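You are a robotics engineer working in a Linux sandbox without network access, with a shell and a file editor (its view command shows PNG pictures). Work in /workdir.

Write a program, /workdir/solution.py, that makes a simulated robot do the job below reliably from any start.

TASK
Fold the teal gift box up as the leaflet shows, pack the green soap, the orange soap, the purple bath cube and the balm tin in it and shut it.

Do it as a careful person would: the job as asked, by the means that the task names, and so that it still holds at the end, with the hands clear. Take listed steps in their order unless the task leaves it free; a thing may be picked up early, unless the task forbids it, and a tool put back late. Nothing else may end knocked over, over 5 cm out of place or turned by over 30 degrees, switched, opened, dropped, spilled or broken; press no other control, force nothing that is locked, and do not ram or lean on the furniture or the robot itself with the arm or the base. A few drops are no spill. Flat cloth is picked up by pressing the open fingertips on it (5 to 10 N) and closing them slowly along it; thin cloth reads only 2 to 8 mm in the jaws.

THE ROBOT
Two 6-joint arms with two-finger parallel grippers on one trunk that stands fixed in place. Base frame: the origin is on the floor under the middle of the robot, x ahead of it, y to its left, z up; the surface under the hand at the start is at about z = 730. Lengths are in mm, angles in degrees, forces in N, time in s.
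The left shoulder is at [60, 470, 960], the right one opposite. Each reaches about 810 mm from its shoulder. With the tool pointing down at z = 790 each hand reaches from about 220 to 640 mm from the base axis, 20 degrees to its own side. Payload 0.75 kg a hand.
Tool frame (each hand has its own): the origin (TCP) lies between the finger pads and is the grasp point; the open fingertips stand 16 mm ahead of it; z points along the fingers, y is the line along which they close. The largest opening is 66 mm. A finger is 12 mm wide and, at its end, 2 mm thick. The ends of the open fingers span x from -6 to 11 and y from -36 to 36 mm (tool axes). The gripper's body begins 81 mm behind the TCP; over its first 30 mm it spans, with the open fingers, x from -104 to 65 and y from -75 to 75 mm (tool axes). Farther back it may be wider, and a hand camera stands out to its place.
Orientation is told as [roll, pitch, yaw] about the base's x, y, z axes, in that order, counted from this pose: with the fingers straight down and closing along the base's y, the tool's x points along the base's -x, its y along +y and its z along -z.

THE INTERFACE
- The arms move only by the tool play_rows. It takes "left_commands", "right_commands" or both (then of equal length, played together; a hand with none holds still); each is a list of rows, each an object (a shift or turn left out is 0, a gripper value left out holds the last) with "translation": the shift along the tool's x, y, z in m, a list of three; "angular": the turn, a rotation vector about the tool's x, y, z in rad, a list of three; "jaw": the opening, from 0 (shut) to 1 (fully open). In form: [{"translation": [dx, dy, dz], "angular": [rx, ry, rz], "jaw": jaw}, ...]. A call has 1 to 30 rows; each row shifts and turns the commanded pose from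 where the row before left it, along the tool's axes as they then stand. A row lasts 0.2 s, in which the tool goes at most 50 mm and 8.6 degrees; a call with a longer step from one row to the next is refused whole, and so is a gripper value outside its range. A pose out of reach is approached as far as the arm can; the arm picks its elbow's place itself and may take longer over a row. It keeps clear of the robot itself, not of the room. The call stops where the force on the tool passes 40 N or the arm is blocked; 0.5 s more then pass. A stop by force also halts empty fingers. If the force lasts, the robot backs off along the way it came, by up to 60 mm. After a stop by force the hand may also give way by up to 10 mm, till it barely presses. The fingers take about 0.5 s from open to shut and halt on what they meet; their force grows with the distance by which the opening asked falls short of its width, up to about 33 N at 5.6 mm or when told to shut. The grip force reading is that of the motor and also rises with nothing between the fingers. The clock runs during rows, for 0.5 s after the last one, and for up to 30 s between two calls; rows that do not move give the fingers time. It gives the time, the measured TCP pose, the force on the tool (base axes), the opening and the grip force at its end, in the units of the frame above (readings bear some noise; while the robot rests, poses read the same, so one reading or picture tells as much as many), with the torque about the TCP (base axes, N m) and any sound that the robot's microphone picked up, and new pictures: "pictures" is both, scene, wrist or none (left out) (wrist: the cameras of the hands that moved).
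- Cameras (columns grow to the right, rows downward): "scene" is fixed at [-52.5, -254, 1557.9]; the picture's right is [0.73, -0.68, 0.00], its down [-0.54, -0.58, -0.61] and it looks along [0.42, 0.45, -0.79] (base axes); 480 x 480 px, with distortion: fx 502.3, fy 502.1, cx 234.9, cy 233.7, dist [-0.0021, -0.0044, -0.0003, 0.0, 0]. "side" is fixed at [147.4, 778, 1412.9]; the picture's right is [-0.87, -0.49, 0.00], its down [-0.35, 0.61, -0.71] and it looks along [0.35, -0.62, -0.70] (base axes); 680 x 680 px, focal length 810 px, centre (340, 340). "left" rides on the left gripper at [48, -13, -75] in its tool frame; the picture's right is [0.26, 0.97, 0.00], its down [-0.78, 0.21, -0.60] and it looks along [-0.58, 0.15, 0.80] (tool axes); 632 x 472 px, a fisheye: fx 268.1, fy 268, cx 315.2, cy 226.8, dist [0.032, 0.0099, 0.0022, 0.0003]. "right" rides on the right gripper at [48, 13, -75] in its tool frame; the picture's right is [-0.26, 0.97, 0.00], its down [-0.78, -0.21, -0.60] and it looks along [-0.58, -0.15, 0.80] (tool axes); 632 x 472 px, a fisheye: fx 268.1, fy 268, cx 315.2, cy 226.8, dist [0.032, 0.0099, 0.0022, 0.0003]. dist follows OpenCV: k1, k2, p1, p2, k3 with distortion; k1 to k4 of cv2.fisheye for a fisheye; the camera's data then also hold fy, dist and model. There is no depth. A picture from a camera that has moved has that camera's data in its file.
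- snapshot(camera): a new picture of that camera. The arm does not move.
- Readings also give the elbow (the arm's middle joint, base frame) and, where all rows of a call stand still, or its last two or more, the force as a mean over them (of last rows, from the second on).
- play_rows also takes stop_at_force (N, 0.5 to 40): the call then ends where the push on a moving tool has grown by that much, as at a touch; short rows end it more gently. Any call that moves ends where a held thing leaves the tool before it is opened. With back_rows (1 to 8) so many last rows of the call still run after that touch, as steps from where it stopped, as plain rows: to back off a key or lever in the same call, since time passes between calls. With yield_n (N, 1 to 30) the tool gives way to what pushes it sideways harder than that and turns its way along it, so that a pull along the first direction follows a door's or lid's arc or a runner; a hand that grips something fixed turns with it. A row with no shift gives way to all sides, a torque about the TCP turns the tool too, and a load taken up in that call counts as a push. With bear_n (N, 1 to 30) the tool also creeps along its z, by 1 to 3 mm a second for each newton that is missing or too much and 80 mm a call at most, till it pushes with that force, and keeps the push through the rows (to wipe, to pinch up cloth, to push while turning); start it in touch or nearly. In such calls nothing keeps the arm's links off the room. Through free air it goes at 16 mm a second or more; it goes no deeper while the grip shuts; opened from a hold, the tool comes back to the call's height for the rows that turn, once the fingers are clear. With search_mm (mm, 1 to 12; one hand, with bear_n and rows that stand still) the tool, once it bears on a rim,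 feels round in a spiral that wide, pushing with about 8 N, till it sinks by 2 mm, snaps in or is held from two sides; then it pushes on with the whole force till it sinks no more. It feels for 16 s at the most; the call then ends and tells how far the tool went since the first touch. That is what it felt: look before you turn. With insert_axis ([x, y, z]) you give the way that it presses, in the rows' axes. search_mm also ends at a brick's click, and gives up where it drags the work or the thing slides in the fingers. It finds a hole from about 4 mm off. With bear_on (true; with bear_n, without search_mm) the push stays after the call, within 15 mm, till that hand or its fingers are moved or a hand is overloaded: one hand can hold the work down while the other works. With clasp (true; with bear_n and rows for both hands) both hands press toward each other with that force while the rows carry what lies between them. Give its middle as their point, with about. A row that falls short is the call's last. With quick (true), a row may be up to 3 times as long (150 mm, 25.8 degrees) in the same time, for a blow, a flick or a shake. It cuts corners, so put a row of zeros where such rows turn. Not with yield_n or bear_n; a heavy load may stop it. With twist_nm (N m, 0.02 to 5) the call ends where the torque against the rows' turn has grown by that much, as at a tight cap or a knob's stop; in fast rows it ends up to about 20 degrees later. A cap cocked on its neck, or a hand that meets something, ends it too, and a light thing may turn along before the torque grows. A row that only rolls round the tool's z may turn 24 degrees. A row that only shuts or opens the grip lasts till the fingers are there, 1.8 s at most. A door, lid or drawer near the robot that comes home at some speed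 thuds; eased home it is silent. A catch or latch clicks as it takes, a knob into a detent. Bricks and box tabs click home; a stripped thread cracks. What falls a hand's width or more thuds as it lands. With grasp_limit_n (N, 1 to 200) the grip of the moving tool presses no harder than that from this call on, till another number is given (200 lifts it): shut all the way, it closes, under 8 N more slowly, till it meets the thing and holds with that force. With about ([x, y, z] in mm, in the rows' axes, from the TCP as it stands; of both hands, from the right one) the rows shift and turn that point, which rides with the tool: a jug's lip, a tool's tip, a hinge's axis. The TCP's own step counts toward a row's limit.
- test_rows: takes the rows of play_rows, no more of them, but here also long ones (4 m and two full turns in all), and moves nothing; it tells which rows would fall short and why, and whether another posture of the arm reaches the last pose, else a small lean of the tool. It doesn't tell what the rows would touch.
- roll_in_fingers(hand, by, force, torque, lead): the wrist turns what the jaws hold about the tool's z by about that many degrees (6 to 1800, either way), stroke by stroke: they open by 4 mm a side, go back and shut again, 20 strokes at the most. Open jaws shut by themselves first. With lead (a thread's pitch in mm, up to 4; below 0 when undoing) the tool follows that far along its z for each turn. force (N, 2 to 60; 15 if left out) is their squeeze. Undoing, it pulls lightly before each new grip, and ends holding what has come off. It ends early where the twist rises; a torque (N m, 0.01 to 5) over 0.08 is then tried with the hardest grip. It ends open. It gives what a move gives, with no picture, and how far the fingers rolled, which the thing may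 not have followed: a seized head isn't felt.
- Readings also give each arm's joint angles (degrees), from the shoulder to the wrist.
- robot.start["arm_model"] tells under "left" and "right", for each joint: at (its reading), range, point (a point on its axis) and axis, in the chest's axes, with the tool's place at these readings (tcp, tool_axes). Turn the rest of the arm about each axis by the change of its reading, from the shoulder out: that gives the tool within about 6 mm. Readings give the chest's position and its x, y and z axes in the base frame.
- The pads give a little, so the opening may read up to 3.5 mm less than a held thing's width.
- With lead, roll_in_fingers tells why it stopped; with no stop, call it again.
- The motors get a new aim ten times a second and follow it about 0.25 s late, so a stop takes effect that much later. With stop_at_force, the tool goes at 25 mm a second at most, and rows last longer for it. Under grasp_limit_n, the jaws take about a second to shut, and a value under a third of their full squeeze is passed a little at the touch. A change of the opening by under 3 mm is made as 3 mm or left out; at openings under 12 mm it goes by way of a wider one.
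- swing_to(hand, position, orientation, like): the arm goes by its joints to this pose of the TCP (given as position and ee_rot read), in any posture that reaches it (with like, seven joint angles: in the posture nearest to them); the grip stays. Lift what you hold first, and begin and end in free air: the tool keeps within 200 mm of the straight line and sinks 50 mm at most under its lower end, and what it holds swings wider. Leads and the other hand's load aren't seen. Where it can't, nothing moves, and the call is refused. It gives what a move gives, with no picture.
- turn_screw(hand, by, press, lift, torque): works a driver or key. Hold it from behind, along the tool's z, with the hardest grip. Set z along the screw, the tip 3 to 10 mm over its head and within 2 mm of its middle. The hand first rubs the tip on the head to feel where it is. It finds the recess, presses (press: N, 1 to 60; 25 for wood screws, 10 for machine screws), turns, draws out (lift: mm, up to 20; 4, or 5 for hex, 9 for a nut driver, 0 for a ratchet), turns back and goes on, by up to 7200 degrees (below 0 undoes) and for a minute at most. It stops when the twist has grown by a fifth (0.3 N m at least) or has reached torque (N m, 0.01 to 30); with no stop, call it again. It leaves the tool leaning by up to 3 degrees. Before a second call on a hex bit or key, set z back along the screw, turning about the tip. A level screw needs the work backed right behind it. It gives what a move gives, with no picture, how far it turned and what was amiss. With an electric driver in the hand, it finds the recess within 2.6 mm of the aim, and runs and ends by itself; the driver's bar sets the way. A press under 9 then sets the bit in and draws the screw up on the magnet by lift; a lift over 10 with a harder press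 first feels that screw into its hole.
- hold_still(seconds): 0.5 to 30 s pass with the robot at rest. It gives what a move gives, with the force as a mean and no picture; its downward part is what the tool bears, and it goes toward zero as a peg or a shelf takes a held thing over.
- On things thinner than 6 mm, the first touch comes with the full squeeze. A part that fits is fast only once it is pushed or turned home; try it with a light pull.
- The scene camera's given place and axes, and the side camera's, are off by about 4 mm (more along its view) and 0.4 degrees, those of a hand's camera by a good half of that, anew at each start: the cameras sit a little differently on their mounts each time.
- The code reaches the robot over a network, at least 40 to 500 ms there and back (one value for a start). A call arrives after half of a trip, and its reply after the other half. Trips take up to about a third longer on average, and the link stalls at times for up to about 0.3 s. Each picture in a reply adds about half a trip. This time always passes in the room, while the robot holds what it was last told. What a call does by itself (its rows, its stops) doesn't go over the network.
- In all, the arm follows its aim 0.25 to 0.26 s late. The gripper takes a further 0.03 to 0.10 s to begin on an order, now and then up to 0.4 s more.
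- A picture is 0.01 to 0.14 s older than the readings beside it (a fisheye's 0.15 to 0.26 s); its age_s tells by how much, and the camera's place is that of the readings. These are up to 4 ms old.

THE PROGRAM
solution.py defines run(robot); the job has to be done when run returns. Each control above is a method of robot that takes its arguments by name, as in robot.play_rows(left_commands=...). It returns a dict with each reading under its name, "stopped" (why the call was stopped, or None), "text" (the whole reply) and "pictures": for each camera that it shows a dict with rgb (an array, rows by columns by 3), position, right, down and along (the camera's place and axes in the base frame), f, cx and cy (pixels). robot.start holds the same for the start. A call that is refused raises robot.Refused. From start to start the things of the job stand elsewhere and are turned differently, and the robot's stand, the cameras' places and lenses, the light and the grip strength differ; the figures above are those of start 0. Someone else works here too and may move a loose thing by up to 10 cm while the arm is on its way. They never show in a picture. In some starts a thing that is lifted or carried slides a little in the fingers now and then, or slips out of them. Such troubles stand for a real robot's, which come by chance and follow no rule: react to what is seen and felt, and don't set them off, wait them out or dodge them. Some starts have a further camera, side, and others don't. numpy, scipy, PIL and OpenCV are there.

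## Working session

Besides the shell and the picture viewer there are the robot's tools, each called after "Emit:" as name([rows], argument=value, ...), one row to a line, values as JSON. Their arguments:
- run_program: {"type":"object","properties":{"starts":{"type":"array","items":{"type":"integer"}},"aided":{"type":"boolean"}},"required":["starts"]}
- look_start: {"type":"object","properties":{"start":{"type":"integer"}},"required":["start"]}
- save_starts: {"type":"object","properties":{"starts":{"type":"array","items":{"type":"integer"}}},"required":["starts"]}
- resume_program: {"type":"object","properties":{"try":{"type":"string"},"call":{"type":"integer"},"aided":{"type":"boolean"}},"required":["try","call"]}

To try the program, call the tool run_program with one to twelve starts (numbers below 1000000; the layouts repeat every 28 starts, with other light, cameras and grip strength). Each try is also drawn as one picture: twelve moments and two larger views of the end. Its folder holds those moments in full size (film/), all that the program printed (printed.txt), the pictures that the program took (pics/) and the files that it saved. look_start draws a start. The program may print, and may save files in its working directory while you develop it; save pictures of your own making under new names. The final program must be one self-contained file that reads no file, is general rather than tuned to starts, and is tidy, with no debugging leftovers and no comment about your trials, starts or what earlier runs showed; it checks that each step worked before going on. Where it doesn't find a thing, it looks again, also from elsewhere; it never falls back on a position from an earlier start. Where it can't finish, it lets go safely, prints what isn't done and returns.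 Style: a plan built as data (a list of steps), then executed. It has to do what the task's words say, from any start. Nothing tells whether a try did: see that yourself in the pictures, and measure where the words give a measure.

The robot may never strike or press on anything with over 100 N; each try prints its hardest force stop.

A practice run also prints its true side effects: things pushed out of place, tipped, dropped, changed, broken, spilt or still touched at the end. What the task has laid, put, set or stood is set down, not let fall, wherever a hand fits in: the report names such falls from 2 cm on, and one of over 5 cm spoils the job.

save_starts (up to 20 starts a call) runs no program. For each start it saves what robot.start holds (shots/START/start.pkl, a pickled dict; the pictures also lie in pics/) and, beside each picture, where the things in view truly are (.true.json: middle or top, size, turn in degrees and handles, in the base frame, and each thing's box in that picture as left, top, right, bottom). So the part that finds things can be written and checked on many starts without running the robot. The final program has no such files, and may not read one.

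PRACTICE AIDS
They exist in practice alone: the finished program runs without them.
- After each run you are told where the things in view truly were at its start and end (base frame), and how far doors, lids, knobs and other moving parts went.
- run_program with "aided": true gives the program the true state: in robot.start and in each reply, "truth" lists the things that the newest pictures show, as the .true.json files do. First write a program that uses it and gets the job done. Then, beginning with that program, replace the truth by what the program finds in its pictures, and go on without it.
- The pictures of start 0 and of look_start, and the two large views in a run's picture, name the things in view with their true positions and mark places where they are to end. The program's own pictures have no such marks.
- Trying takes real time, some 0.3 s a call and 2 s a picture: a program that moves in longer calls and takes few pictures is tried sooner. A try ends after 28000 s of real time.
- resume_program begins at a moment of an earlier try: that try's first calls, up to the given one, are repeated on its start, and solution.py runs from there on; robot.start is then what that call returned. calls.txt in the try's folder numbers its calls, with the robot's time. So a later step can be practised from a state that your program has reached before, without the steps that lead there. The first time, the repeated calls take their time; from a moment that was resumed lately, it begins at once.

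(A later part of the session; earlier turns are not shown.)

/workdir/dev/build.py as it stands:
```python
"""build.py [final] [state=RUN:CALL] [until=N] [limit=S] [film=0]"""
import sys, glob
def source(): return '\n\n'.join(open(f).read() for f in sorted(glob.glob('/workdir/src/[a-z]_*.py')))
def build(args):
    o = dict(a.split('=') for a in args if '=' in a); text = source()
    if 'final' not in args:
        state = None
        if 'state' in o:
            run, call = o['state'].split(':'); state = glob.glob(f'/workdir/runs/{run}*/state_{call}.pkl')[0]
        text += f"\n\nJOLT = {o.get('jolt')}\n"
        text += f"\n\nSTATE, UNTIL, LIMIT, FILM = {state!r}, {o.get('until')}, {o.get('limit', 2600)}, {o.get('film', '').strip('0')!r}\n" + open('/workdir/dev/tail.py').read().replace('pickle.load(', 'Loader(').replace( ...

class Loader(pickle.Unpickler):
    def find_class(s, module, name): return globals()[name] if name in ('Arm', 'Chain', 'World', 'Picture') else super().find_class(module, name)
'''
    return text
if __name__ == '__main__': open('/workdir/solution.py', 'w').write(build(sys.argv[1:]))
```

Emit:
run_program(starts=[31,33,34,35,36,37], aided=true)

```text
start 31: the program ran to its end; ended at 214 s after 107 calls; force stops 0; side effects: none; picture: runs/063_start31/film.png
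truly, at the start (base frame, mm): teal gift box middle [521.0, 242.0, 731.0], turned -36.0 degrees; green soap middle [391.0, -132.0, 747.0], turned 86.0 degrees; teal gift box inside top [522.0, 243.0, 732.0], turned -36.0 degrees; orange soap middle [486.0, -58.0, 747.0], turned 79.0 degrees; purple bath cube middle [403.0, -47.0, 747.0], turned 88.0 degrees; balm tin middle [475.0, -143.0, 747.0], turned 82.0 degrees; bamboo soap board middle [439.0, -95.0, 734.0], turned 82.0 degrees; teal gift box inner wall middle [435.0, 125.0, 731.0], turned to 0.0 degrees (shut 90.0, open 0.0); teal gift box wall top middle [453.0, 148.0, 731.0], turned to 0.0 degrees (shut 90.0, open 0.0); teal gift box left front ear middle [375.0, 242.0, 731.0], turned to -0.0 degrees (shut 90.0, open 0.0); teal gift box front wall middle [470.0, 172.0, 731.0], turned to -0.0 degrees (shut 90.0, open 0.0); teal gift box left side middle [426.0, 312.0, 731.0], turned to -0.0 degrees (shut 90.0, open 0.0); teal gift box right front ear middle [565.0, 103.0, 731.0], turned to -0.0 degrees (shut 90.0, open 0.0); teal gift box right side middle [616.0, 172.0, 731.0], turned to -0.0 degrees (shut 90.0, open 0.0); teal gift box left back ear middle [477.0, 381.0, 731.0], turned to 0.0 degrees (shut 90.0, open 0.0); teal gift box back wall middle [572.0, 312.0, 731.0], turned to -0.0 degrees (shut 90.0, open 0.0)
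truly, at the end (base frame, mm): teal gift box middle [414.0, 241.0, 731.0], turned 0.0 degrees; green soap middle [391.0, -132.0, 747.0], turned 86.0 degrees; teal gift box inside top [414.0, 243.0, 732.0], turned 0.0 degrees; orange soap middle [486.0, -58.0, 747.0], turned 79.0 degrees; purple bath cube middle [403.0, -47.0, 747.0], turned 88.0 degrees; balm tin middle [475.0, -143.0, 747.0], turned 82.0 degrees; teal gift box right back ear middle [507.0, 327.0, 758.0], turned to -1.1 degrees (shut 90.0, open 0.0); teal gift box back wall middle [414.0, 328.0, 731.0], turned to -0.2 degrees (shut 90.0, open 0.0); teal gift box right side middle [507.0, 241.0, 758.0], turned to 85.7 degrees (shut 90.0, open 0.0); teal gift box left back ear middle [305.0, 327.0, 751.0], turned to 0.0 degrees (shut 90.0, open 0.0); teal gift box left side middle [304.0, 241.0, 751.0], turned to 47.7 degrees (shut 90.0, open 0.0); teal gift box lid middle [414.0, 411.0, 731.0], turned to 0.1 degrees (shut 90.0, open 0.0); teal gift box front wall middle [414.0, 155.0, 731.0], turned to 0.8 degrees (shut 90.0, open 0.0); teal gift box right front ear middle [507.0, 155.0, 758.0], turned to -1.5 degrees (shut 90.0, open 0.0); teal gift box left front ear middle [305.0, 155.0, 751.0], turned to 0.0 degrees (shut 90.0, open 0.0); teal gift box wall top middle [414.0, 125.0, 732.0], turned to 0.3 degrees (shut 90.0, open 0.0)
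truly, parts that move: teal gift box inner wall turns from 90 (shut) to 0 (open) degrees: 0 at the start, 0 to 0.1 on the way, 0.1 at the end; teal gift box wall top turns from 90 (shut) to 0 (open) degrees: 0 at the start, 0 to 0.3 on the way, 0.3 at the end; teal gift box left front ear turns from 90 (shut) to 0 (open) degrees: -0 at the start, -0 to -0 on the way, 0 at the end; teal gift box front wall turns from 90 (shut) to 0 (open) degrees: -0 at the start, -0 to 1 on the way, 0.8 at the end; teal gift box left side turns from 90 (shut) to 0 (open) degrees: -0 at the start, -0 to 87.8 on the way, 47.7 at the end; teal gift box right front ear turns from 90 (shut) to 0 (open) degrees: -0 at the start, -13.1 to 0.3 on the way, -1.5 at the end; teal gift box right side turns from 90 (shut) to 0 (open) degrees: -0 at the start, -0 to 147.2 on the way, 85.7 at the end; teal gift box left back ear turns from 90 (shut) to 0 (open) degrees: 0 at the start, 0 to 0 on the way, 0 at the end
The box is folded, packed and shut.

start 33: the program ran to its end; ended at 263 s after 120 calls; force stops 0; side effects: none; picture: runs/063_start33/film.png
truly, at the start (base frame, mm): teal gift box middle [371.0, 217.0, 731.0], turned 169.0 degrees; green soap middle [381.0, -214.0, 747.0], turned 107.0 degrees; teal gift box inside top [371.0, 216.0, 732.0], turned 169.0 degrees; orange soap middle [443.0, -111.0, 747.0], turned 100.0 degrees; purple bath cube middle [361.0, -130.0, 747.0], turned 109.0 degrees; balm tin middle [462.0, -195.0, 747.0], turned 103.0 degrees; teal gift box lid middle [339.0, 51.0, 731.0], turned to -0.0 degrees (shut 90.0, open 0.0); teal gift box back wall middle [355.0, 132.0, 731.0], turned to -0.0 degrees (shut 90.0, open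 0.0); bamboo soap board middle [412.0, -163.0, 734.0], turned 103.0 degrees; teal gift box lid flap middle [323.0, -27.0, 731.0], turned to -0.0 degrees (shut 90.0, open 0.0); teal gift box right lid wing middle [233.0, 68.0, 731.0], turned to 0.0 degrees (shut 90.0, open 0.0); teal gift box left lid wing middle [444.0, 27.0, 731.0], turned to 0.0 degrees (shut 90.0, open 0.0); teal gift box right back ear middle [239.0, 155.0, 731.0], turned to 0.0 degrees (shut 90.0, open 0.0); teal gift box left back ear middle [470.0, 110.0, 731.0], turned to 0.0 degrees (shut 90.0, open 0.0); teal gift box right side middle [255.0, 240.0, 731.0], turned to -0.0 degrees (shut 90.0, open 0.0); teal gift box left side middle [487.0, 194.0, 731.0], turned to -0.0 degrees (shut 90.0, open 0.0)
truly, at the end (base frame, mm): teal gift box middle [428.0, 242.0, 731.0], turned 2.0 degrees; green soap middle [381.0, -214.0, 747.0], turned 107.0 degrees; teal gift box inside top [428.0, 243.0, 732.0], turned 2.0 degrees; orange soap middle [443.0, -111.0, 747.0], turned 100.0 degrees; purple bath cube middle [361.0, -130.0, 747.0], turned 109.0 degrees; balm tin middle [462.0, -195.0, 747.0], turned 103.0 degrees; teal gift box right front ear middle [526.0, 159.0, 758.0], turned to -1.0 degrees (shut 90.0, open 0.0); teal gift box right side middle [522.0, 245.0, 758.0], turned to 83.4 degrees (shut 90.0, open 0.0); teal gift box front wall middle [431.0, 155.0, 731.0], turned to -0.0 degrees (shut 90.0, open 0.0); teal gift box wall top middle [432.0, 126.0, 731.0], turned to -0.0 degrees (shut 90.0, open 0.0); teal gift box inner wall middle [434.0, 97.0, 731.0], turned to -0.0 degrees (shut 90.0, open 0.0); teal gift box right back ear middle [520.0, 331.0, 757.0], turned to -1.0 degrees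 (shut 90.0, open 0.0); teal gift box left front ear middle [323.0, 152.0, 752.0], turned to -0.0 degrees (shut 90.0, open 0.0); teal gift box left side middle [320.0, 238.0, 752.0], turned to 50.3 degrees (shut 90.0, open 0.0); teal gift box back wall middle [425.0, 329.0, 731.0], turned to 0.3 degrees (shut 90.0, open 0.0); gift box leaflet middle [722.0, 194.0, 863.0], turned -106.0 degrees
truly, parts that move: teal gift box lid turns from 90 (shut) to 0 (open) degrees: -0 at the start, -0 to -0 on the way, 0 at the end; teal gift box back wall turns from 90 (shut) to 0 (open) degrees: -0 at the start, -0.1 to 0.6 on the way, 0.3 at the end; teal gift box lid flap turns from 90 (shut) to 0 (open) degrees: -0 at the start, -0 to -0 on the way, 0 at the end; teal gift box right lid wing turns from 90 (shut) to 0 (open) degrees: 0 at the start, 0 to 0.3 on the way, 0.3 at the end; teal gift box left lid wing turns from 90 (shut) to 0 (open) degrees: 0 at the start, 0 to 0 on the way, 0 at the end; teal gift box right back ear turns from 90 (shut) to 0 (open) degrees: 0 at the start, -5.9 to 0.2 on the way, -1 at the end; teal gift box left back ear turns from 90 (shut) to 0 (open) degrees: 0 at the start, 0 to 0 on the way, 0 at the end; teal gift box right side turns from 90 (shut) to 0 (open) degrees: -0 at the start, -0 to 142.8 on the way, 83.4 at the end
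The box is folded, packed and shut.

start 34: the program ran to its end; ended at 245 s after 107 calls; force stops 0; side effects: none; picture: runs/063_start34/film.png
truly, at the start (base frame, mm): teal gift box middle [325.0, 149.0, 731.0], turned -97.0 degrees; green soap middle [378.0, -237.0, 747.0], turned -139.0 degrees; teal gift box inside top [327.0, 149.0, 732.0], turned -97.0 degrees; orange soap middle [259.0, -222.0, 747.0], turned -146.0 degrees; purple bath cube middle [309.0, -289.0, 747.0], turned -137.0 degrees; balm tin middle [327.0, -170.0, 747.0], turned -143.0 degrees; teal gift box right side middle [310.0, 32.0, 731.0], turned to -0.0 degrees (shut 90.0, open 0.0); teal gift box right back ear middle [395.0, 21.0, 731.0], turned to 0.0 degrees (shut 90.0, open 0.0); teal gift box back wall middle [411.0, 138.0, 731.0], turned to -0.0 degrees (shut 90.0, open 0.0); bamboo soap board middle [318.0, -229.0, 734.0], turned -143.0 degrees; teal gift box right front ear middle [224.0, 43.0, 731.0], turned to -0.0 degrees (shut 90.0, open 0.0); teal gift box right lid wing middle [483.0, 20.0, 731.0], turned to 0.0 degrees (shut 90.0, open 0.0); teal gift box front wall middle [239.0, 160.0, 731.0], turned to -0.0 degrees (shut 90.0, open 0.0); teal gift box lid middle [494.0, 127.0, 731.0], turned to -0.0 degrees (shut 90.0, open 0.0); teal gift box wall top middle [210.0, 164.0, 731.0], turned to -0.0 degrees (shut 90.0, open 0.0); teal gift box inner wall middle [182.0, 167.0, 731.0], turned to -0.0 degrees (shut 90.0, open 0.0)
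truly, at the end (base frame, mm): teal gift box middle [415.0, 237.0, 731.0], turned 0.0 degrees; green soap middle [378.0, -237.0, 747.0], turned -139.0 degrees; teal gift box inside top [415.0, 238.0, 732.0], turned 0.0 degrees; orange soap middle [259.0, -222.0, 747.0], turned -146.0 degrees; purple bath cube middle [309.0, -289.0, 747.0], turned -137.0 degrees; balm tin middle [327.0, -170.0, 747.0], turned -143.0 degrees; teal gift box right side middle [508.0, 236.0, 758.0], turned to 85.3 degrees (shut 90.0, open 0.0); teal gift box right back ear middle [509.0, 322.0, 758.0], turned to -1.1 degrees (shut 90.0, open 0.0); teal gift box back wall middle [415.0, 323.0, 731.0], turned to -0.2 degrees (shut 90.0, open 0.0); teal gift box left back ear middle [306.0, 323.0, 751.0], turned to 0.0 degrees (shut 90.0, open 0.0); teal gift box left side middle [306.0, 237.0, 751.0], turned to 48.5 degrees (shut 90.0, open 0.0); teal gift box lid middle [415.0, 406.0, 731.0], turned to 0.1 degrees (shut 90.0, open 0.0); teal gift box right front ear middle [508.0, 150.0, 758.0], turned to -1.4 degrees (shut 90.0, open 0.0); teal gift box front wall middle [414.0, 150.0, 731.0], turned to 0.6 degrees (shut 90.0, open 0.0); bamboo soap board middle [318.0, -229.0, 734.0], turned -143.0 degrees; teal gift box left front ear middle [306.0, 150.0, 751.0], turned to 0.1 degrees (shut 90.0, open 0.0)
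truly, parts that move: teal gift box right side turns from 90 (shut) to 0 (open) degrees: -0 at the start, -0 to 146 on the way, 85.3 at the end; teal gift box right back ear turns from 90 (shut) to 0 (open) degrees: 0 at the start, -10.8 to 0.3 on the way, -1.1 at the end; teal gift box back wall turns from 90 (shut) to 0 (open) degrees: -0 at the start, -1.5 to 0.3 on the way, -0.2 at the end; teal gift box right front ear turns from 90 (shut) to 0 (open) degrees: -0 at the start, -10.6 to 0.1 on the way, -1.4 at the end; teal gift box right lid wing turns from 90 (shut) to 0 (open) degrees: 0 at the start, 0 to 0.7 on the way, 0.7 at the end; teal gift box front wall turns from 90 (shut) to 0 (open) degrees: -0 at the start, -0 to 1.1 on the way, 0.6 at the end; teal gift box lid turns from 90 (shut) to 0 (open) degrees: -0 at the start, -0.2 to 0.1 on the way, 0.1 at the end; teal gift box wall top turns from 90 (shut) to 0 (open) degrees: -0 at the start, -0 to 0.2 on the way, 0.1 at the end
lift a side: a pose is out of the left arm's reach
The box is folded, packed and shut.

start 35: the program ran to its end; ended at 189 s after 92 calls; force stops 0; side effects: none; picture: runs/063_start35/film.png
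truly, at the start (base frame, mm): teal gift box middle [418.0, 128.0, 731.0], turned -15.0 degrees; green soap middle [402.0, -349.0, 747.0], turned 126.0 degrees; teal gift box inside top [419.0, 130.0, 732.0], turned -15.0 degrees; orange soap middle [428.0, -232.0, 747.0], turned 119.0 degrees; purple bath cube middle [357.0, -276.0, 747.0], turned 128.0 degrees; balm tin middle [473.0, -305.0, 747.0], turned 122.0 degrees; teal gift box wall top middle [389.0, 16.0, 731.0], turned to 0.0 degrees (shut 90.0, open 0.0); teal gift box front wall middle [396.0, 44.0, 731.0], turned to -0.0 degrees (shut 90.0, open 0.0); teal gift box inner wall middle [382.0, -12.0, 731.0], turned to 0.0 degrees (shut 90.0, open 0.0); teal gift box left front ear middle [283.0, 74.0, 731.0], turned to -0.0 degrees (shut 90.0, open 0.0); teal gift box left side middle [304.0, 158.0, 731.0], turned to -0.0 degrees (shut 90.0, open 0.0); bamboo soap board middle [415.0, -291.0, 734.0], turned 122.0 degrees; teal gift box right front ear middle [510.0, 15.0, 731.0], turned to -0.0 degrees (shut 90.0, open 0.0); teal gift box right side middle [533.0, 99.0, 731.0], turned to -0.0 degrees (shut 90.0, open 0.0); teal gift box back wall middle [440.0, 212.0, 731.0], turned to -0.0 degrees (shut 90.0, open 0.0); teal gift box left back ear middle [326.0, 241.0, 731.0], turned to 0.0 degrees (shut 90.0, open 0.0)
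truly, at the end (base frame, mm): teal gift box middle [422.0, 241.0, 731.0], turned 1.0 degrees; green soap middle [402.0, -349.0, 747.0], turned 126.0 degrees; teal gift box inside top [422.0, 242.0, 732.0], turned 1.0 degrees; orange soap middle [428.0, -232.0, 747.0], turned 119.0 degrees; purple bath cube middle [357.0, -276.0, 747.0], turned 128.0 degrees; balm tin middle [473.0, -305.0, 747.0], turned 122.0 degrees; teal gift box right side middle [515.0, 242.0, 758.0], turned to 85.5 degrees (shut 90.0, open 0.0); teal gift box back wall middle [420.0, 327.0, 731.0], turned to -0.2 degrees (shut 90.0, open 0.0); teal gift box right back ear middle [514.0, 328.0, 758.0], turned to -1.0 degrees (shut 90.0, open 0.0); teal gift box left side middle [313.0, 239.0, 751.0], turned to 48.3 degrees (shut 90.0, open 0.0); teal gift box left back ear middle [312.0, 325.0, 751.0], turned to 0.0 degrees (shut 90.0, open 0.0); teal gift box lid middle [419.0, 410.0, 731.0], turned to 0.2 degrees (shut 90.0, open 0.0); teal gift box front wall middle [424.0, 154.0, 731.0], turned to 0.6 degrees (shut 90.0, open 0.0); teal gift box right front ear middle [517.0, 156.0, 758.0], turned to -1.4 degrees (shut 90.0, open 0.0); teal gift box left front ear middle [315.0, 152.0, 751.0], turned to 0.0 degrees (shut 90.0, open 0.0); bamboo soap board middle [415.0, -291.0, 734.0], turned 122.0 degrees
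truly, parts that move: teal gift box wall top turns from 90 (shut) to 0 (open) degrees: 0 at the start, 0 to 0.2 on the way, 0.2 at the end; teal gift box front wall turns from 90 (shut) to 0 (open) degrees: -0 at the start, -0 to 0.9 on the way, 0.6 at the end; teal gift box inner wall turns from 90 (shut) to 0 (open) degrees: 0 at the start, 0 to 0.1 on the way, 0.1 at the end; teal gift box left front ear turns from 90 (shut) to 0 (open) degrees: -0 at the start, -0 to 0.1 on the way, 0 at the end; teal gift box left side turns from 90 (shut) to 0 (open) degrees: -0 at the start, -0 to 89.8 on the way, 48.3 at the end; teal gift box right front ear turns from 90 (shut) to 0 (open) degrees: -0 at the start, -12.1 to 0.1 on the way, -1.4 at the end; teal gift box right side turns from 90 (shut) to 0 (open) degrees: -0 at the start, -0 to 146.7 on the way, 85.5 at the end; teal gift box back wall turns from 90 (shut) to 0 (open) degrees: -0 at the start, -1.4 to -0 on the way, -0.2 at the end
The box is folded, packed and shut.

start 36: the program ran to its end; ended at 233 s after 103 calls; force stops 0; side effects: none; picture: runs/063_start36/film.png
truly, at the start (base frame, mm): teal gift box middle [330.0, 149.0, 731.0], turned -102.0 degrees; green soap middle [440.0, -185.0, 747.0], turned 167.0 degrees; teal gift box inside top [331.0, 148.0, 732.0], turned -102.0 degrees; orange soap middle [382.0, -80.0, 747.0], turned 160.0 degrees; purple bath cube middle [358.0, -161.0, 747.0], turned 169.0 degrees; balm tin middle [464.0, -105.0, 747.0], turned 163.0 degrees; bamboo soap board middle [411.0, -133.0, 734.0], turned 163.0 degrees; teal gift box front wall middle [245.0, 167.0, 731.0], turned to -0.0 degrees (shut 90.0, open 0.0); teal gift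 box back wall middle [415.0, 131.0, 731.0], turned to -0.0 degrees (shut 90.0, open 0.0); teal gift box wall top middle [217.0, 173.0, 731.0], turned to -0.0 degrees (shut 90.0, open 0.0); teal gift box left side middle [355.0, 264.0, 731.0], turned to -0.0 degrees (shut 90.0, open 0.0); teal gift box right side middle [305.0, 33.0, 731.0], turned to -0.0 degrees (shut 90.0, open 0.0); teal gift box inner wall middle [188.0, 179.0, 731.0], turned to -0.0 degrees (shut 90.0, open 0.0); teal gift box right back ear middle [390.0, 16.0, 731.0], turned to 0.0 degrees (shut 90.0, open 0.0); teal gift box left front ear middle [270.0, 282.0, 731.0], turned to -0.0 degrees (shut 90.0, open 0.0); teal gift box right front ear middle [221.0, 52.0, 731.0], turned to -0.0 degrees (shut 90.0, open 0.0)
truly, at the end (base frame, mm): teal gift box middle [415.0, 239.0, 731.0], turned 1.0 degrees; green soap middle [440.0, -185.0, 747.0], turned 167.0 degrees; teal gift box inside top [415.0, 241.0, 732.0], turned 1.0 degrees; orange soap middle [382.0, -80.0, 747.0], turned 160.0 degrees; purple bath cube middle [358.0, -161.0, 747.0], turned 169.0 degrees; balm tin middle [464.0, -105.0, 747.0], turned 163.0 degrees; teal gift box right side middle [509.0, 241.0, 758.0], turned to 85.6 degrees (shut 90.0, open 0.0); teal gift box back wall middle [414.0, 326.0, 731.0], turned to 0.0 degrees (shut 90.0, open 0.0); teal gift box right back ear middle [508.0, 327.0, 758.0], turned to -1.1 degrees (shut 90.0, open 0.0); teal gift box left side middle [306.0, 238.0, 751.0], turned to 46.8 degrees (shut 90.0, open 0.0); teal gift box left back ear middle [305.0, 324.0, 751.0], turned to 0.0 degrees (shut 90.0, open 0.0); teal gift box lid middle [413.0, 409.0, 731.0], turned to -0.0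 degrees (shut 90.0, open 0.0); teal gift box front wall middle [417.0, 153.0, 731.0], turned to 0.6 degrees (shut 90.0, open 0.0); teal gift box right front ear middle [510.0, 154.0, 758.0], turned to -1.3 degrees (shut 90.0, open 0.0); teal gift box left front ear middle [307.0, 152.0, 750.0], turned to -0.0 degrees (shut 90.0, open 0.0); teal gift box wall top middle [417.0, 123.0, 732.0], turned to 0.0 degrees (shut 90.0, open 0.0)
truly, parts that move: teal gift box front wall turns from 90 (shut) to 0 (open) degrees: -0 at the start, -0 to 0.9 on the way, 0.6 at the end; teal gift box back wall turns from 90 (shut) to 0 (open) degrees: -0 at the start, -0 to 0.2 on the way, 0 at the end; teal gift box wall top turns from 90 (shut) to 0 (open) degrees: -0 at the start, -0 to -0 on the way, 0 at the end; teal gift box left side turns from 90 (shut) to 0 (open) degrees: -0 at the start, -0 to 85.1 on the way, 46.8 at the end; teal gift box right side turns from 90 (shut) to 0 (open) degrees: -0 at the start, -0 to 146.4 on the way, 85.6 at the end; teal gift box inner wall turns from 90 (shut) to 0 (open) degrees: -0 at the start, -0 to -0 on the way, 0 at the end; teal gift box right back ear turns from 90 (shut) to 0 (open) degrees: 0 at the start, -11.6 to 0.3 on the way, -1.1 at the end; teal gift box left front ear turns from 90 (shut) to 0 (open) degrees: -0 at the start, -0 to -0 on the way, -0 at the end
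The box is folded, packed and shut.

start 37: the program ran to its end; ended at 198 s after 99 calls; force stops 0; side effects: none; picture: runs/063_start37/film.png
truly, at the start (base frame, mm): teal gift box middle [341.0, 120.0, 731.0], turned -109.0 degrees; green soap middle [403.0, -244.0, 747.0], turned 92.0 degrees; teal gift box inside top [342.0, 120.0, 732.0], turned -109.0 degrees; orange soap middle [490.0, -161.0, 747.0], turned 85.0 degrees; purple bath cube middle [406.0, -158.0, 747.0], turned 94.0 degrees; balm tin middle [487.0, -247.0, 747.0], turned 88.0 degrees; teal gift box right side middle [302.0, 8.0, 731.0], turned to -0.0 degrees (shut 90.0, open 0.0); teal gift box back wall middle [423.0, 91.0, 731.0], turned to -0.0 degrees (shut 90.0, open 0.0); teal gift box right back ear middle [383.0, -20.0, 731.0], turned to 0.0 degrees (shut 90.0, open 0.0); teal gift box front wall middle [259.0, 149.0, 731.0], turned to -0.0 degrees (shut 90.0, open 0.0); teal gift box right front ear middle [221.0, 37.0, 731.0], turned to -0.0 degrees (shut 90.0, open 0.0); teal gift box wall top middle [232.0, 158.0, 731.0], turned to -0.0 degrees (shut 90.0, open 0.0); teal gift box lid middle [501.0, 64.0, 731.0], turned to -0.0 degrees (shut 90.0, open 0.0); teal gift box right lid wing middle [469.0, -39.0, 731.0], turned to 0.0 degrees (shut 90.0, open 0.0); teal gift box left side middle [380.0, 231.0, 731.0], turned to -0.0 degrees (shut 90.0, open 0.0); teal gift box inner wall middle [204.0, 168.0, 731.0], turned to -0.0 degrees (shut 90.0, open 0.0)
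truly, at the end (base frame, mm): teal gift box middle [421.0, 236.0, 731.0], turned 0.0 degrees; green soap middle [403.0, -244.0, 747.0], turned 92.0 degrees; teal gift box inside top [421.0, 237.0, 732.0], turned 0.0 degrees; orange soap middle [490.0, -161.0, 747.0], turned 85.0 degrees; purple bath cube middle [406.0, -158.0, 747.0], turned 94.0 degrees; balm tin middle [487.0, -247.0, 747.0], turned 88.0 degrees; teal gift box right front ear middle [515.0, 149.0, 758.0], turned to -1.0 degrees (shut 90.0, open 0.0); teal gift box right side middle [515.0, 235.0, 758.0], turned to 84.5 degrees (shut 90.0, open 0.0); teal gift box front wall middle [421.0, 149.0, 731.0], turned to 0.1 degrees (shut 90.0, open 0.0); teal gift box wall top middle [421.0, 120.0, 731.0], turned to -0.0 degrees (shut 90.0, open 0.0); teal gift box inner wall middle [420.0, 91.0, 731.0], turned to -0.0 degrees (shut 90.0, open 0.0); teal gift box right back ear middle [516.0, 321.0, 758.0], turned to -1.0 degrees (shut 90.0, open 0.0); teal gift box left front ear middle [312.0, 150.0, 751.0], turned to -0.1 degrees (shut 90.0, open 0.0); teal gift box left side middle [312.0, 237.0, 751.0], turned to 47.8 degrees (shut 90.0, open 0.0); teal gift box back wall middle [422.0, 323.0, 731.0], turned to -0.0 degrees (shut 90.0, open 0.0); bamboo soap board middle [447.0, -203.0, 734.0], turned 88.0 degrees
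truly, parts that move: teal gift box right side turns from 90 (shut) to 0 (open) degrees: -0 at the start, -0 to 145.4 on the way, 84.5 at the end; teal gift box back wall turns from 90 (shut) to 0 (open) degrees: -0 at the start, -0 to 0.8 on the way, -0 at the end; teal gift box right back ear turns from 90 (shut) to 0 (open) degrees: 0 at the start, -9.5 to 0.5 on the way, -1 at the end; teal gift box front wall turns from 90 (shut) to 0 (open) degrees: -0 at the start, -0 to 0.7 on the way, 0.1 at the end; teal gift box right front ear turns from 90 (shut) to 0 (open) degrees: -0 at the start, -9.2 to -0 on the way, -1 at the end; teal gift box wall top turns from 90 (shut) to 0 (open) degrees: -0 at the start, -0 to -0 on the way, -0 at the end; teal gift box lid turns from 90 (shut) to 0 (open) degrees: -0 at the start, -0.1 to 0.4 on the way, -0.1 at the end; teal gift box right lid wing turns from 90 (shut) to 0 (open) degrees: 0 at the start, 0 to 0.9 on the way, 0.8 at the end
The box is folded, packed and shut.
```

```bash
cd /workdir && ls && ls src dev && grep JOLT runs/063_*/trace.txt | head -20
```

```text
__pycache__
dev
geo.py
pics
runs
shots
solution.py
src
start0
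summ.py
dev:
__pycache__
all.sh
base.py
build.py
calib.py
cam.py
draw.py
ed.py
exp.py
exp_cal.py
exp_lever.py
fitcal.py
item_crops.py
item_eval.py
item_set.py
items_dbg.py
kin.py
levers.py
lib.py
mock.py
model.py
old
over.py
pr.sh
rig.py
roll_stats.py
sheet.py
src_043
src_050
src_053
src_054
src_055
src_061
src_062
src_old
tail.py
tops.py
tr.py
why.py
zones.py

src:
a_geometry.py
b_blank.py
c_picture.py
d_world.py
e_motion.py
f_survey.py
g_handling.py
h_folding.py
i_packing.py
z_plan.py
runs/063_start31/trace.txt:27 t51 ## JOLT [83.6 45.2 -7.2]
runs/063_start33/trace.txt:36 t73 ## JOLT [ 93.2 -18.5   2.6]
runs/063_start34/trace.txt:10 t24 ## JOLT [-91.6 -25.3   5. ]
runs/063_start35/trace.txt:10 t21 ## JOLT [27.8 90.9 13. ]
runs/063_start36/trace.txt:35 t73 ## JOLT [-73.3  60.4  -0.6]
runs/063_start37/trace.txt:10 t22 ## JOLT [ 2.2 95.   5.4]
```

```bash
cd /workdir && cp -r src dev/src_064 && python3 dev/build.py && wc -l solution.py && cat dev/tail.py | head -120
```

```text
2229 solution.py


# ---- development harness ----
import pickle, sys, os, traceback
import types
sys.modules['built'] = types.ModuleType('built')
Picture.__getstate__ = lambda s: {k: (v.astype(np.float16) if k in ('card', 'bright') else v) for k, v in s.__dict__.items() if k not in ('rgb', 'cyan')}
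Picture.__setstate__ = lambda s, d: s.__dict__.update({k: (v.astype(np.float32) if k in ('card', 'bright') else v) for k, v in d.items()})
for _c in (Arm, Chain, World, Picture): _c.__module__ = 'built'; setattr(sys.modules['built'], _c.__name__, _c)
np.set_printoptions(precision=1, suppress=True, linewidth=250)
SHORT = {n: ''.join(w[0] for w in n.split()) for n in NAMES}; SHORT.update({'lid': 'lid', 'lid flap': 'flap'})
PLUMBING = {'cross', 'call', 'play', 'follow', 'move', 'stay', 'picture', 'view', 'look', 'note', 'where', '<lambda>', '<listcomp>', 'carry_out', 'execute', 'run', '<module>', 'wrapped', 'dev_carry_out'}


FILMED = FILM.split(',') if isinstance(FILM, str) else []


def where():
    f, out = sys._getframe(), []
    while f and f.f_code.co_name != 'run':
        if f.f_code.co_name not in PLUMBING: out.append((f.f_code.co_name, f.f_lineno))
        f = f.f_back
    return '>'.join(n for n, _ in out[::-1][-3:]) + (f':{out[0][1]}' if out else '')


def rel(g, T):
    M = inverse(g.world.box()) @ T
    return f"{M[:3,3].round(0).astype(int)}{Rotation.from_matrix(M[:3,:3]@DOWN[:3,:3].T).as_euler('xyz',degrees=True).round(0).astype(int)}"


class Dev(Rig):
    def __init__(s, robot, state=None):
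        s.trace = open('trace.txt', 'w', buffering=1); s.seen = []; s.robot = robot
        if state:
            s.__dict__.update(pickle.load(open(state, 'rb'))); s.note('resumed', state); return
        s.calls = 0; s.true = {}; s.fresh = {}; s.time = 0; s.step = 0; s.offset = None
        Rig.__init__(s, robot); s.take(robot.start)

    def note(s, *a): print(s.calls, f't{s.time:.0f}', *a, file=s.trace)

    def take(s, l):
        s.fresh = {}
        for t in l.get('truth') or []:
            if t['name'] == 'teal gift box': s.fresh['box'] = (t['centre'], t['yaw'], t['tilt'])
            elif 'now' in t: s.fresh[t['name'][14:]] = t['now']
            elif 'centre' in t and 'yaw' in t: s.fresh[t['name']] = (t['centre'], t['yaw'], t['tilt'])
        s.true.update(s.fresh)

    def believed(s):
        w = s.world
        return ' '.join(f"{SHORT[n]}={w.angle(n):.0f}" + (f"/{s.fresh[n]:.0f}" if n in s.fresh and abs(s.fresh[n] - w.angle(n)) > 1.5 else '') + (f"~{w.spread(n):.0f}" if w.spread(n) > 2.5 else '')
                        for n in NAMES[1:] if (abs(w.angle(n)) > 2 or abs(s.fresh.get(n, 0)) > 2) and not (n in w.locked and abs(s.fresh.get(n, 90) - 90) < 8)) + " @%.0f %.0f %.0f" % (*w.x[:2], wrap(w.x[2]))

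    def call(s, control, **k):
        l = Rig.call(s, control, **k); s.calls += 1; s.time = l.get('time', s.time) or s.time
        if l.get('pictures'): s.take(l); s.shot = list(l['pictures'].values())[0]
        odd = {k: v for k, v in l.items() if 'reach' in k or 'short' in k or 'sound' in k or 'heard' in k}
        for h, a in s.arms.items():
            if h + '_commands' in k:
                R = s.world.box()[:3, :3]
                s.note(h[0].upper(), where(), len(k[h + '_commands']), rel(s, s.tip(h)), f"e{((s.tip(h)-s.goal(h))[:3,3]@R).round(0).astype(int)} F{(a.force@R).round(0).astype(int)} w{a.width}",
                       *(['!!', str(l['stopped'])[:110], odd] if l.get('stopped') or odd else []))
        if FILM and (control == 'hold_still' and 'shut_lid' in where() or control == 'play_rows' and where().split(':')[0].split('>')[-1] in FILMED):
            s.call('snapshot', camera=s.fixed_cameras[-1])
            s.note('   film', where(), ' '.join(f'{SHORT[n]}={s.fresh[n]:.0f}' for n in NAMES[1:] if abs(s.fresh.get(n, 0)) > 2 and abs(s.fresh[n] - 89) > 3), s.fresh.get('box'))
        return l

    def picture(s, hand):
        p = Rig.picture(s, hand); a = s.arms[hand]
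        s.seen.append(dict(call=s.calls, hand=hand, q=a.q.copy(), mount=a.mount, data={k: v for k, v in s.shot.items() if k != 'rgb'}, x=s.world.x.copy(), cov=s.world.cov.copy(),
                           looks=dict(s.world.looks), true=dict(s.true), fresh=dict(s.fresh), width=a.width, where=where()))
        return p

    def look(s, hand, earlier=None):
        arm, w = s.arms[hand], s.world; picture = s.picture(hand); before = w.x[:3].copy()
        s.share = share = w.observe(hand, arm.q, arm.mount, picture, earlier); s.seen[-1].update(post=w.x.copy(), share=share); text = ''
        if 'box' in s.fresh:
            c, yaw, tilt = s.fresh['box']; d = w.x[:3] - (c[0], c[1], yaw); d[2] = wrap(d[2]); text = f' err{d}' + (f' TILT{tilt}' if tilt > 1 else '')
            wrong = [n for n in NAMES[1:] if n in s.fresh and n not in FRONT[1:] and abs(s.fresh[n] - w.angle(n)) > 6 + 2 * w.spread(n)]
            if share >= FOUND and (wrong or s.offset is not None and norm((d - s.offset) * (1, 1, 2)) > 7): text += ' MISS'
            if share >= FOUND: s.offset = d if s.offset is None else .7 * s.offset + .3 * d
        s.note('   look', hand[0], where(), f'{share:.2f}', 'LOST' if share < FOUND else '', s.believed(), f'moved{w.x[:3]-before}' + text)
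        return (picture, s.tip(hand) @ arm.mount) if share >= FOUND else None

    def save(s):
        pickle.dump({k: v for k, v in s.__dict__.items() if k not in ('robot', 'seen', 'trace', 'shot')}, open(f'state_{s.calls}.pkl', 'wb'))

    def dump(s): pickle.dump((s.world.chains, s.seen), open('seen.pkl', 'wb'))


plain_approach = approach


def approach(rig, *a, **k):
    rig.approaches = getattr(rig, 'approaches', 0) + 1
    if JOLT:
        rng = np.random.default_rng(int(abs(rig.robot.start['left_position'][0]) * 10))
        if rig.approaches == rng.integers(*JOLT):
            way = rng.uniform(0, 360); move = vec(95 * cos(way), 95 * sin(way), rng.uniform(-15, 15))
            rig.world.x[BOX] += move; rig.offset = None; rig.note('## JOLT', move)
    return plain_approach(rig, *a, **k)


def run(robot):
    g = Dev(robot, STATE if robot.start.get('time', 0) > 1 else None); plan = build_plan()

    def wrap_stroke(number, name, stroke):
        def wrapped(rig, *a):
            rig.step = number; rig.save(); rig.dump(); rig.note('##', name, '|', rig.believed())
            if rig.time > LIMIT: raise SystemExit
            try: stroke(rig, *a)
            except (Failed, robot.Refused) as e: rig.note('FAILED', repr(e), [f.name + ':' + str(f.lineno) for f in traceback.extract_tb(e.__traceback__)][1:]); raise
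        return wrapped
    try: execute(g, [(name, wrap_stroke(i, name, stroke), *rest) for i, (name, stroke, *rest) in enumerate(plan)][g.step:UNTIL])
    except SystemExit: print('time limit')
    except Exception: print(traceback.format_exc()[-900:])
    finally: g.note('## end', g.believed()); g.step = UNTIL or g.step; g.save(); g.dump()
```

Emit:
run_program(starts=[45,46,48,50,51,52,53,54,55,56,57,58], aided=true)

```text
start 45: the program ran to its end; ended at 1476 s after 745 calls; force stops 0; side effects: none; picture: runs/064_start45/film.png
truly, at the start (base frame, mm): teal gift box middle [468.0, 186.0, 731.0], turned -13.0 degrees; green soap middle [426.0, -84.0, 747.0], turned -59.0 degrees; teal gift box inside top [468.0, 188.0, 732.0], turned -13.0 degrees; orange soap middle [391.0, -199.0, 747.0], turned -66.0 degrees; purple bath cube middle [466.0, -160.0, 747.0], turned -57.0 degrees; balm tin middle [352.0, -122.0, 747.0], turned -63.0 degrees; bamboo soap board middle [409.0, -141.0, 734.0], turned -63.0 degrees; teal gift box left side middle [353.0, 213.0, 731.0], turned to -0.0 degrees (shut 90.0, open 0.0); teal gift box left front ear middle [334.0, 129.0, 731.0], turned to -0.0 degrees (shut 90.0, open 0.0); teal gift box left back ear middle [373.0, 297.0, 731.0], turned to 0.0 degrees (shut 90.0, open 0.0); teal gift box front wall middle [449.0, 102.0, 731.0], turned to -0.0 degrees (shut 90.0, open 0.0); teal gift box inner wall middle [435.0, 45.0, 731.0], turned to 0.0 degrees (shut 90.0, open 0.0); teal gift box back wall middle [488.0, 271.0, 731.0], turned to -0.0 degrees (shut 90.0, open 0.0); teal gift box wall top middle [442.0, 73.0, 731.0], turned to -0.0 degrees (shut 90.0, open 0.0); teal gift box left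 lid wing middle [403.0, 379.0, 731.0], turned to 0.0 degrees (shut 90.0, open 0.0); teal gift box lid middle [507.0, 352.0, 731.0], turned to -0.0 degrees (shut 90.0, open 0.0)
truly, at the end (base frame, mm): teal gift box middle [342.0, 186.0, 731.0], turned 0.0 degrees; green soap middle [314.0, 172.0, 741.0], turned 90.0 degrees; teal gift box inside top [342.0, 188.0, 732.0], turned 0.0 degrees; balm tin middle [376.0, 219.0, 741.0], turned 115.0 degrees; teal gift box lid middle [342.0, 193.0, 792.0], turned to 85.2 degrees (shut 90.0, open 0.0); teal gift box back wall middle [342.0, 247.0, 758.0], turned to 87.3 degrees (shut 90.0, open 0.0); teal gift box left back ear middle [280.0, 244.0, 758.0], turned to 89.5 degrees (shut 90.0, open 0.0); teal gift box left lid wing middle [255.0, 187.0, 773.0], turned to 90.8 degrees (shut 90.0, open 0.0); teal gift box right back ear middle [405.0, 244.0, 758.0], turned to 89.5 degrees (shut 90.0, open 0.0); teal gift box left side middle [251.0, 187.0, 758.0], turned to 89.3 degrees (shut 90.0, open 0.0); teal gift box wall top middle [342.0, 129.0, 785.0], turned to 89.6 degrees (shut 90.0, open 0.0); teal gift box lid flap middle [342.0, 136.0, 777.0], turned to 93.0 degrees (shut 90.0, open 0.0); teal gift box right lid wing middle [430.0, 187.0, 773.0], turned to 90.2 degrees (shut 90.0, open 0.0); teal gift box right side middle [434.0, 186.0, 758.0], turned to 89.5 degrees (shut 90.0, open 0.0); teal gift box inner wall middle [342.0, 132.0, 758.0], turned to 89.7 degrees (shut 90.0, open 0.0); teal gift box left front ear middle [280.0, 129.0, 758.0], turned to 89.6 degrees (shut 90.0, open 0.0)
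truly, parts that move: teal gift box left side turns from 90 (shut) to 0 (open) degrees: -0 at the start, -0 to 144.9 on the way, 89.3 at the end; teal gift box left front ear turns from 90 (shut) to 0 (open) degrees: -0 at the start, -8.4 to 150.5 on the way, 89.6 at the end; teal gift box left back ear turns from 90 (shut) to 0 (open) degrees: 0 at the start, -8.6 to 149.8 on the way, 89.5 at the end; teal gift box front wall turns from 90 (shut) to 0 (open) degrees: -0 at the start, -1.4 to 90.5 on the way, 89.5 at the end; teal gift box inner wall turns from 90 (shut) to 0 (open) degrees: 0 at the start, 0 to 135.2 on the way, 89.7 at the end; teal gift box back wall turns from 90 (shut) to 0 (open) degrees: -0 at the start, -2.1 to 90.5 on the way, 87.3 at the end; teal gift box wall top turns from 90 (shut) to 0 (open) degrees: -0 at the start, -2.3 to 91.1 on the way, 89.6 at the end; teal gift box left lid wing turns from 90 (shut) to 0 (open) degrees: 0 at the start, 0 to 155.6 on the way, 90.8 at the end
pack the orange soap: the orange soap has slipped out
The box is folded, packed and shut.

start 46: the program ran to its end; ended at 1252 s after 631 calls; force stops 0; side effects: none; picture: runs/064_start46/film.png
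truly, at the start (base frame, mm): teal gift box middle [340.0, 207.0, 731.0], turned -58.0 degrees; green soap middle [436.0, -104.0, 747.0], turned -112.0 degrees; teal gift box inside top [341.0, 208.0, 732.0], turned -58.0 degrees; orange soap middle [322.0, -144.0, 747.0], turned -119.0 degrees; purple bath cube middle [398.0, -181.0, 747.0], turned -110.0 degrees; balm tin middle [361.0, -67.0, 747.0], turned -116.0 degrees; bamboo soap board middle [379.0, -124.0, 734.0], turned -116.0 degrees; teal gift box back wall middle [413.0, 254.0, 731.0], turned to -0.0 degrees (shut 90.0, open 0.0); teal gift box right back ear middle [475.0, 154.0, 731.0], turned to 0.0 degrees (shut 90.0, open 0.0); teal gift box lid middle [483.0, 298.0, 731.0], turned to -0.0 degrees (shut 90.0, open 0.0); teal gift box right side middle [403.0, 107.0, 731.0], turned to -0.0 degrees (shut 90.0, open 0.0); teal gift box right lid wing middle [543.0, 209.0, 731.0], turned to 0.0 degrees (shut 90.0, open 0.0); teal gift box left back ear middle [349.0, 353.0, 731.0], turned to 0.0 degrees (shut 90.0, open 0.0); teal gift box left side middle [276.0, 307.0, 731.0], turned to -0.0 degrees (shut 90.0, open 0.0); teal gift box front wall middle [267.0, 161.0, 731.0], turned to -0.0 degrees (shut 90.0, open 0.0); teal gift box left lid wing middle [428.0, 390.0, 731.0], turned to 0.0 degrees (shut 90.0, open 0.0)
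truly, at the end (base frame, mm): teal gift box middle [337.0, 189.0, 731.0], turned 1.0 degrees; green soap middle [308.0, 172.0, 741.0], turned -90.0 degrees; teal gift box inside top [337.0, 190.0, 732.0], turned 1.0 degrees; orange soap middle [368.0, 168.0, 741.0], turned 90.0 degrees; purple bath cube middle [307.0, 223.0, 741.0], turned -179.0 degrees; balm tin middle [367.0, 221.0, 741.0], turned 33.0 degrees; teal gift box back wall middle [337.0, 249.0, 758.0], turned to 87.8 degrees (shut 90.0, open 0.0); teal gift box lid middle [337.0, 194.0, 783.0], turned to 93.8 degrees (shut 90.0, open 0.0); teal gift box left back ear middle [275.0, 246.0, 758.0], turned to 89.5 degrees (shut 90.0, open 0.0); teal gift box right back ear middle [399.0, 247.0, 758.0], turned to 89.5 degrees (shut 90.0, open 0.0); teal gift box left lid wing middle [250.0, 191.0, 763.0], turned to 91.8 degrees (shut 90.0, open 0.0); teal gift box left side middle [246.0, 188.0, 758.0], turned to 89.8 degrees (shut 90.0, open 0.0); teal gift box wall top middle [338.0, 131.0, 785.0], turned to 94.8 degrees (shut 90.0, open 0.0); teal gift box right lid wing middle [425.0, 192.0, 763.0], turned to 89.8 degrees (shut 90.0, open 0.0); teal gift box lid flap middle [338.0, 137.0, 759.0], turned to 86.1 degrees (shut 90.0, open 0.0); teal gift box inner wall middle [338.0, 134.0, 758.0], turned to 84.5 degrees (shut 90.0, open 0.0)
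truly, parts that move: teal gift box back wall turns from 90 (shut) to 0 (open) degrees: -0 at the start, -2.6 to 90.5 on the way, 87.8 at the end; teal gift box right back ear turns from 90 (shut) to 0 (open) degrees: 0 at the start, -11.7 to 149.9 on the way, 89.5 at the end; teal gift box lid turns from 90 (shut) to 0 (open) degrees: -0 at the start, -10.5 to 93.8 on the way, 93.8 at the end; teal gift box right side turns from 90 (shut) to 0 (open) degrees: -0 at the start, -0 to 146.4 on the way, 89.8 at the end; teal gift box right lid wing turns from 90 (shut) to 0 (open) degrees: 0 at the start, 0 to 156.6 on the way, 89.8 at the end; teal gift box left back ear turns from 90 (shut) to 0 (open) degrees: 0 at the start, -8.4 to 149.8 on the way, 89.5 at the end; teal gift box left side turns from 90 (shut) to 0 (open) degrees: -0 at the start, -0 to 144.8 on the way, 89.8 at the end; teal gift box front wall turns from 90 (shut) to 0 (open) degrees: -0 at the start, -3.2 to 90.6 on the way, 89.5 at the end
The box is folded, packed and shut.

start 48: the program ran to its end; ended at 1583 s after 733 calls; force stops 0; side effects: none; picture: runs/064_start48/film.png
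truly, at the start (base frame, mm): teal gift box middle [446.0, 228.0, 731.0], turned -37.0 degrees; green soap middle [346.0, -216.0, 747.0], turned 156.0 degrees; teal gift box inside top [447.0, 229.0, 732.0], turned -37.0 degrees; orange soap middle [309.0, -102.0, 747.0], turned 149.0 degrees; purple bath cube middle [270.0, -176.0, 747.0], turned 158.0 degrees; balm tin middle [385.0, -142.0, 747.0], turned 152.0 degrees; teal gift box inner wall middle [358.0, 113.0, 731.0], turned to 0.0 degrees (shut 90.0, open 0.0); teal gift box wall top middle [375.0, 136.0, 731.0], turned to 0.0 degrees (shut 90.0, open 0.0); bamboo soap board middle [328.0, -159.0, 734.0], turned 152.0 degrees; teal gift box front wall middle [393.0, 159.0, 731.0], turned to -0.0 degrees (shut 90.0, open 0.0); teal gift box left front ear middle [300.0, 231.0, 731.0], turned to -0.0 degrees (shut 90.0, open 0.0); teal gift box right front ear middle [487.0, 88.0, 731.0], turned to -0.0 degrees (shut 90.0, open 0.0); teal gift box left side middle [352.0, 300.0, 731.0], turned to -0.0 degrees (shut 90.0, open 0.0); teal gift box right side middle [540.0, 156.0, 731.0], turned to -0.0 degrees (shut 90.0, open 0.0); teal gift box back wall middle [499.0, 297.0, 731.0], turned to -0.0 degrees (shut 90.0, open 0.0); teal gift box left back ear middle [405.0, 368.0, 731.0], turned to 0.0 degrees (shut 90.0, open 0.0)
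truly, at the end (base frame, mm): teal gift box middle [336.0, 202.0, 731.0], turned 0.0 degrees; green soap middle [308.0, 183.0, 741.0], turned 93.0 degrees; teal gift box inside top [336.0, 203.0, 732.0], turned 0.0 degrees; orange soap middle [367.0, 181.0, 741.0], turned -90.0 degrees; purple bath cube middle [304.0, 238.0, 741.0], turned 1.0 degrees; balm tin middle [365.0, 237.0, 741.0], turned -148.0 degrees; teal gift box wall top middle [336.0, 144.0, 785.0], turned to 87.2 degrees (shut 90.0, open 0.0); teal gift box left lid wing middle [248.0, 205.0, 764.0], turned to 89.3 degrees (shut 90.0, open 0.0); teal gift box lid middle [336.0, 207.0, 784.0], turned to 93.5 degrees (shut 90.0, open 0.0); teal gift box left front ear middle [274.0, 144.0, 758.0], turned to 89.6 degrees (shut 90.0, open 0.0); teal gift box left side middle [244.0, 202.0, 758.0], turned to 89.5 degrees (shut 90.0, open 0.0); teal gift box lid flap middle [336.0, 150.0, 759.0], turned to 86.4 degrees (shut 90.0, open 0.0); teal gift box inner wall middle [336.0, 147.0, 759.0], turned to 92.0 degrees (shut 90.0, open 0.0); teal gift box front wall middle [336.0, 142.0, 758.0], turned to 89.5 degrees (shut 90.0, open 0.0); teal gift box left back ear middle [273.0, 259.0, 758.0], turned to 89.5 degrees (shut 90.0, open 0.0); teal gift box back wall middle [336.0, 262.0, 758.0], turned to 87.8 degrees (shut 90.0, open 0.0)
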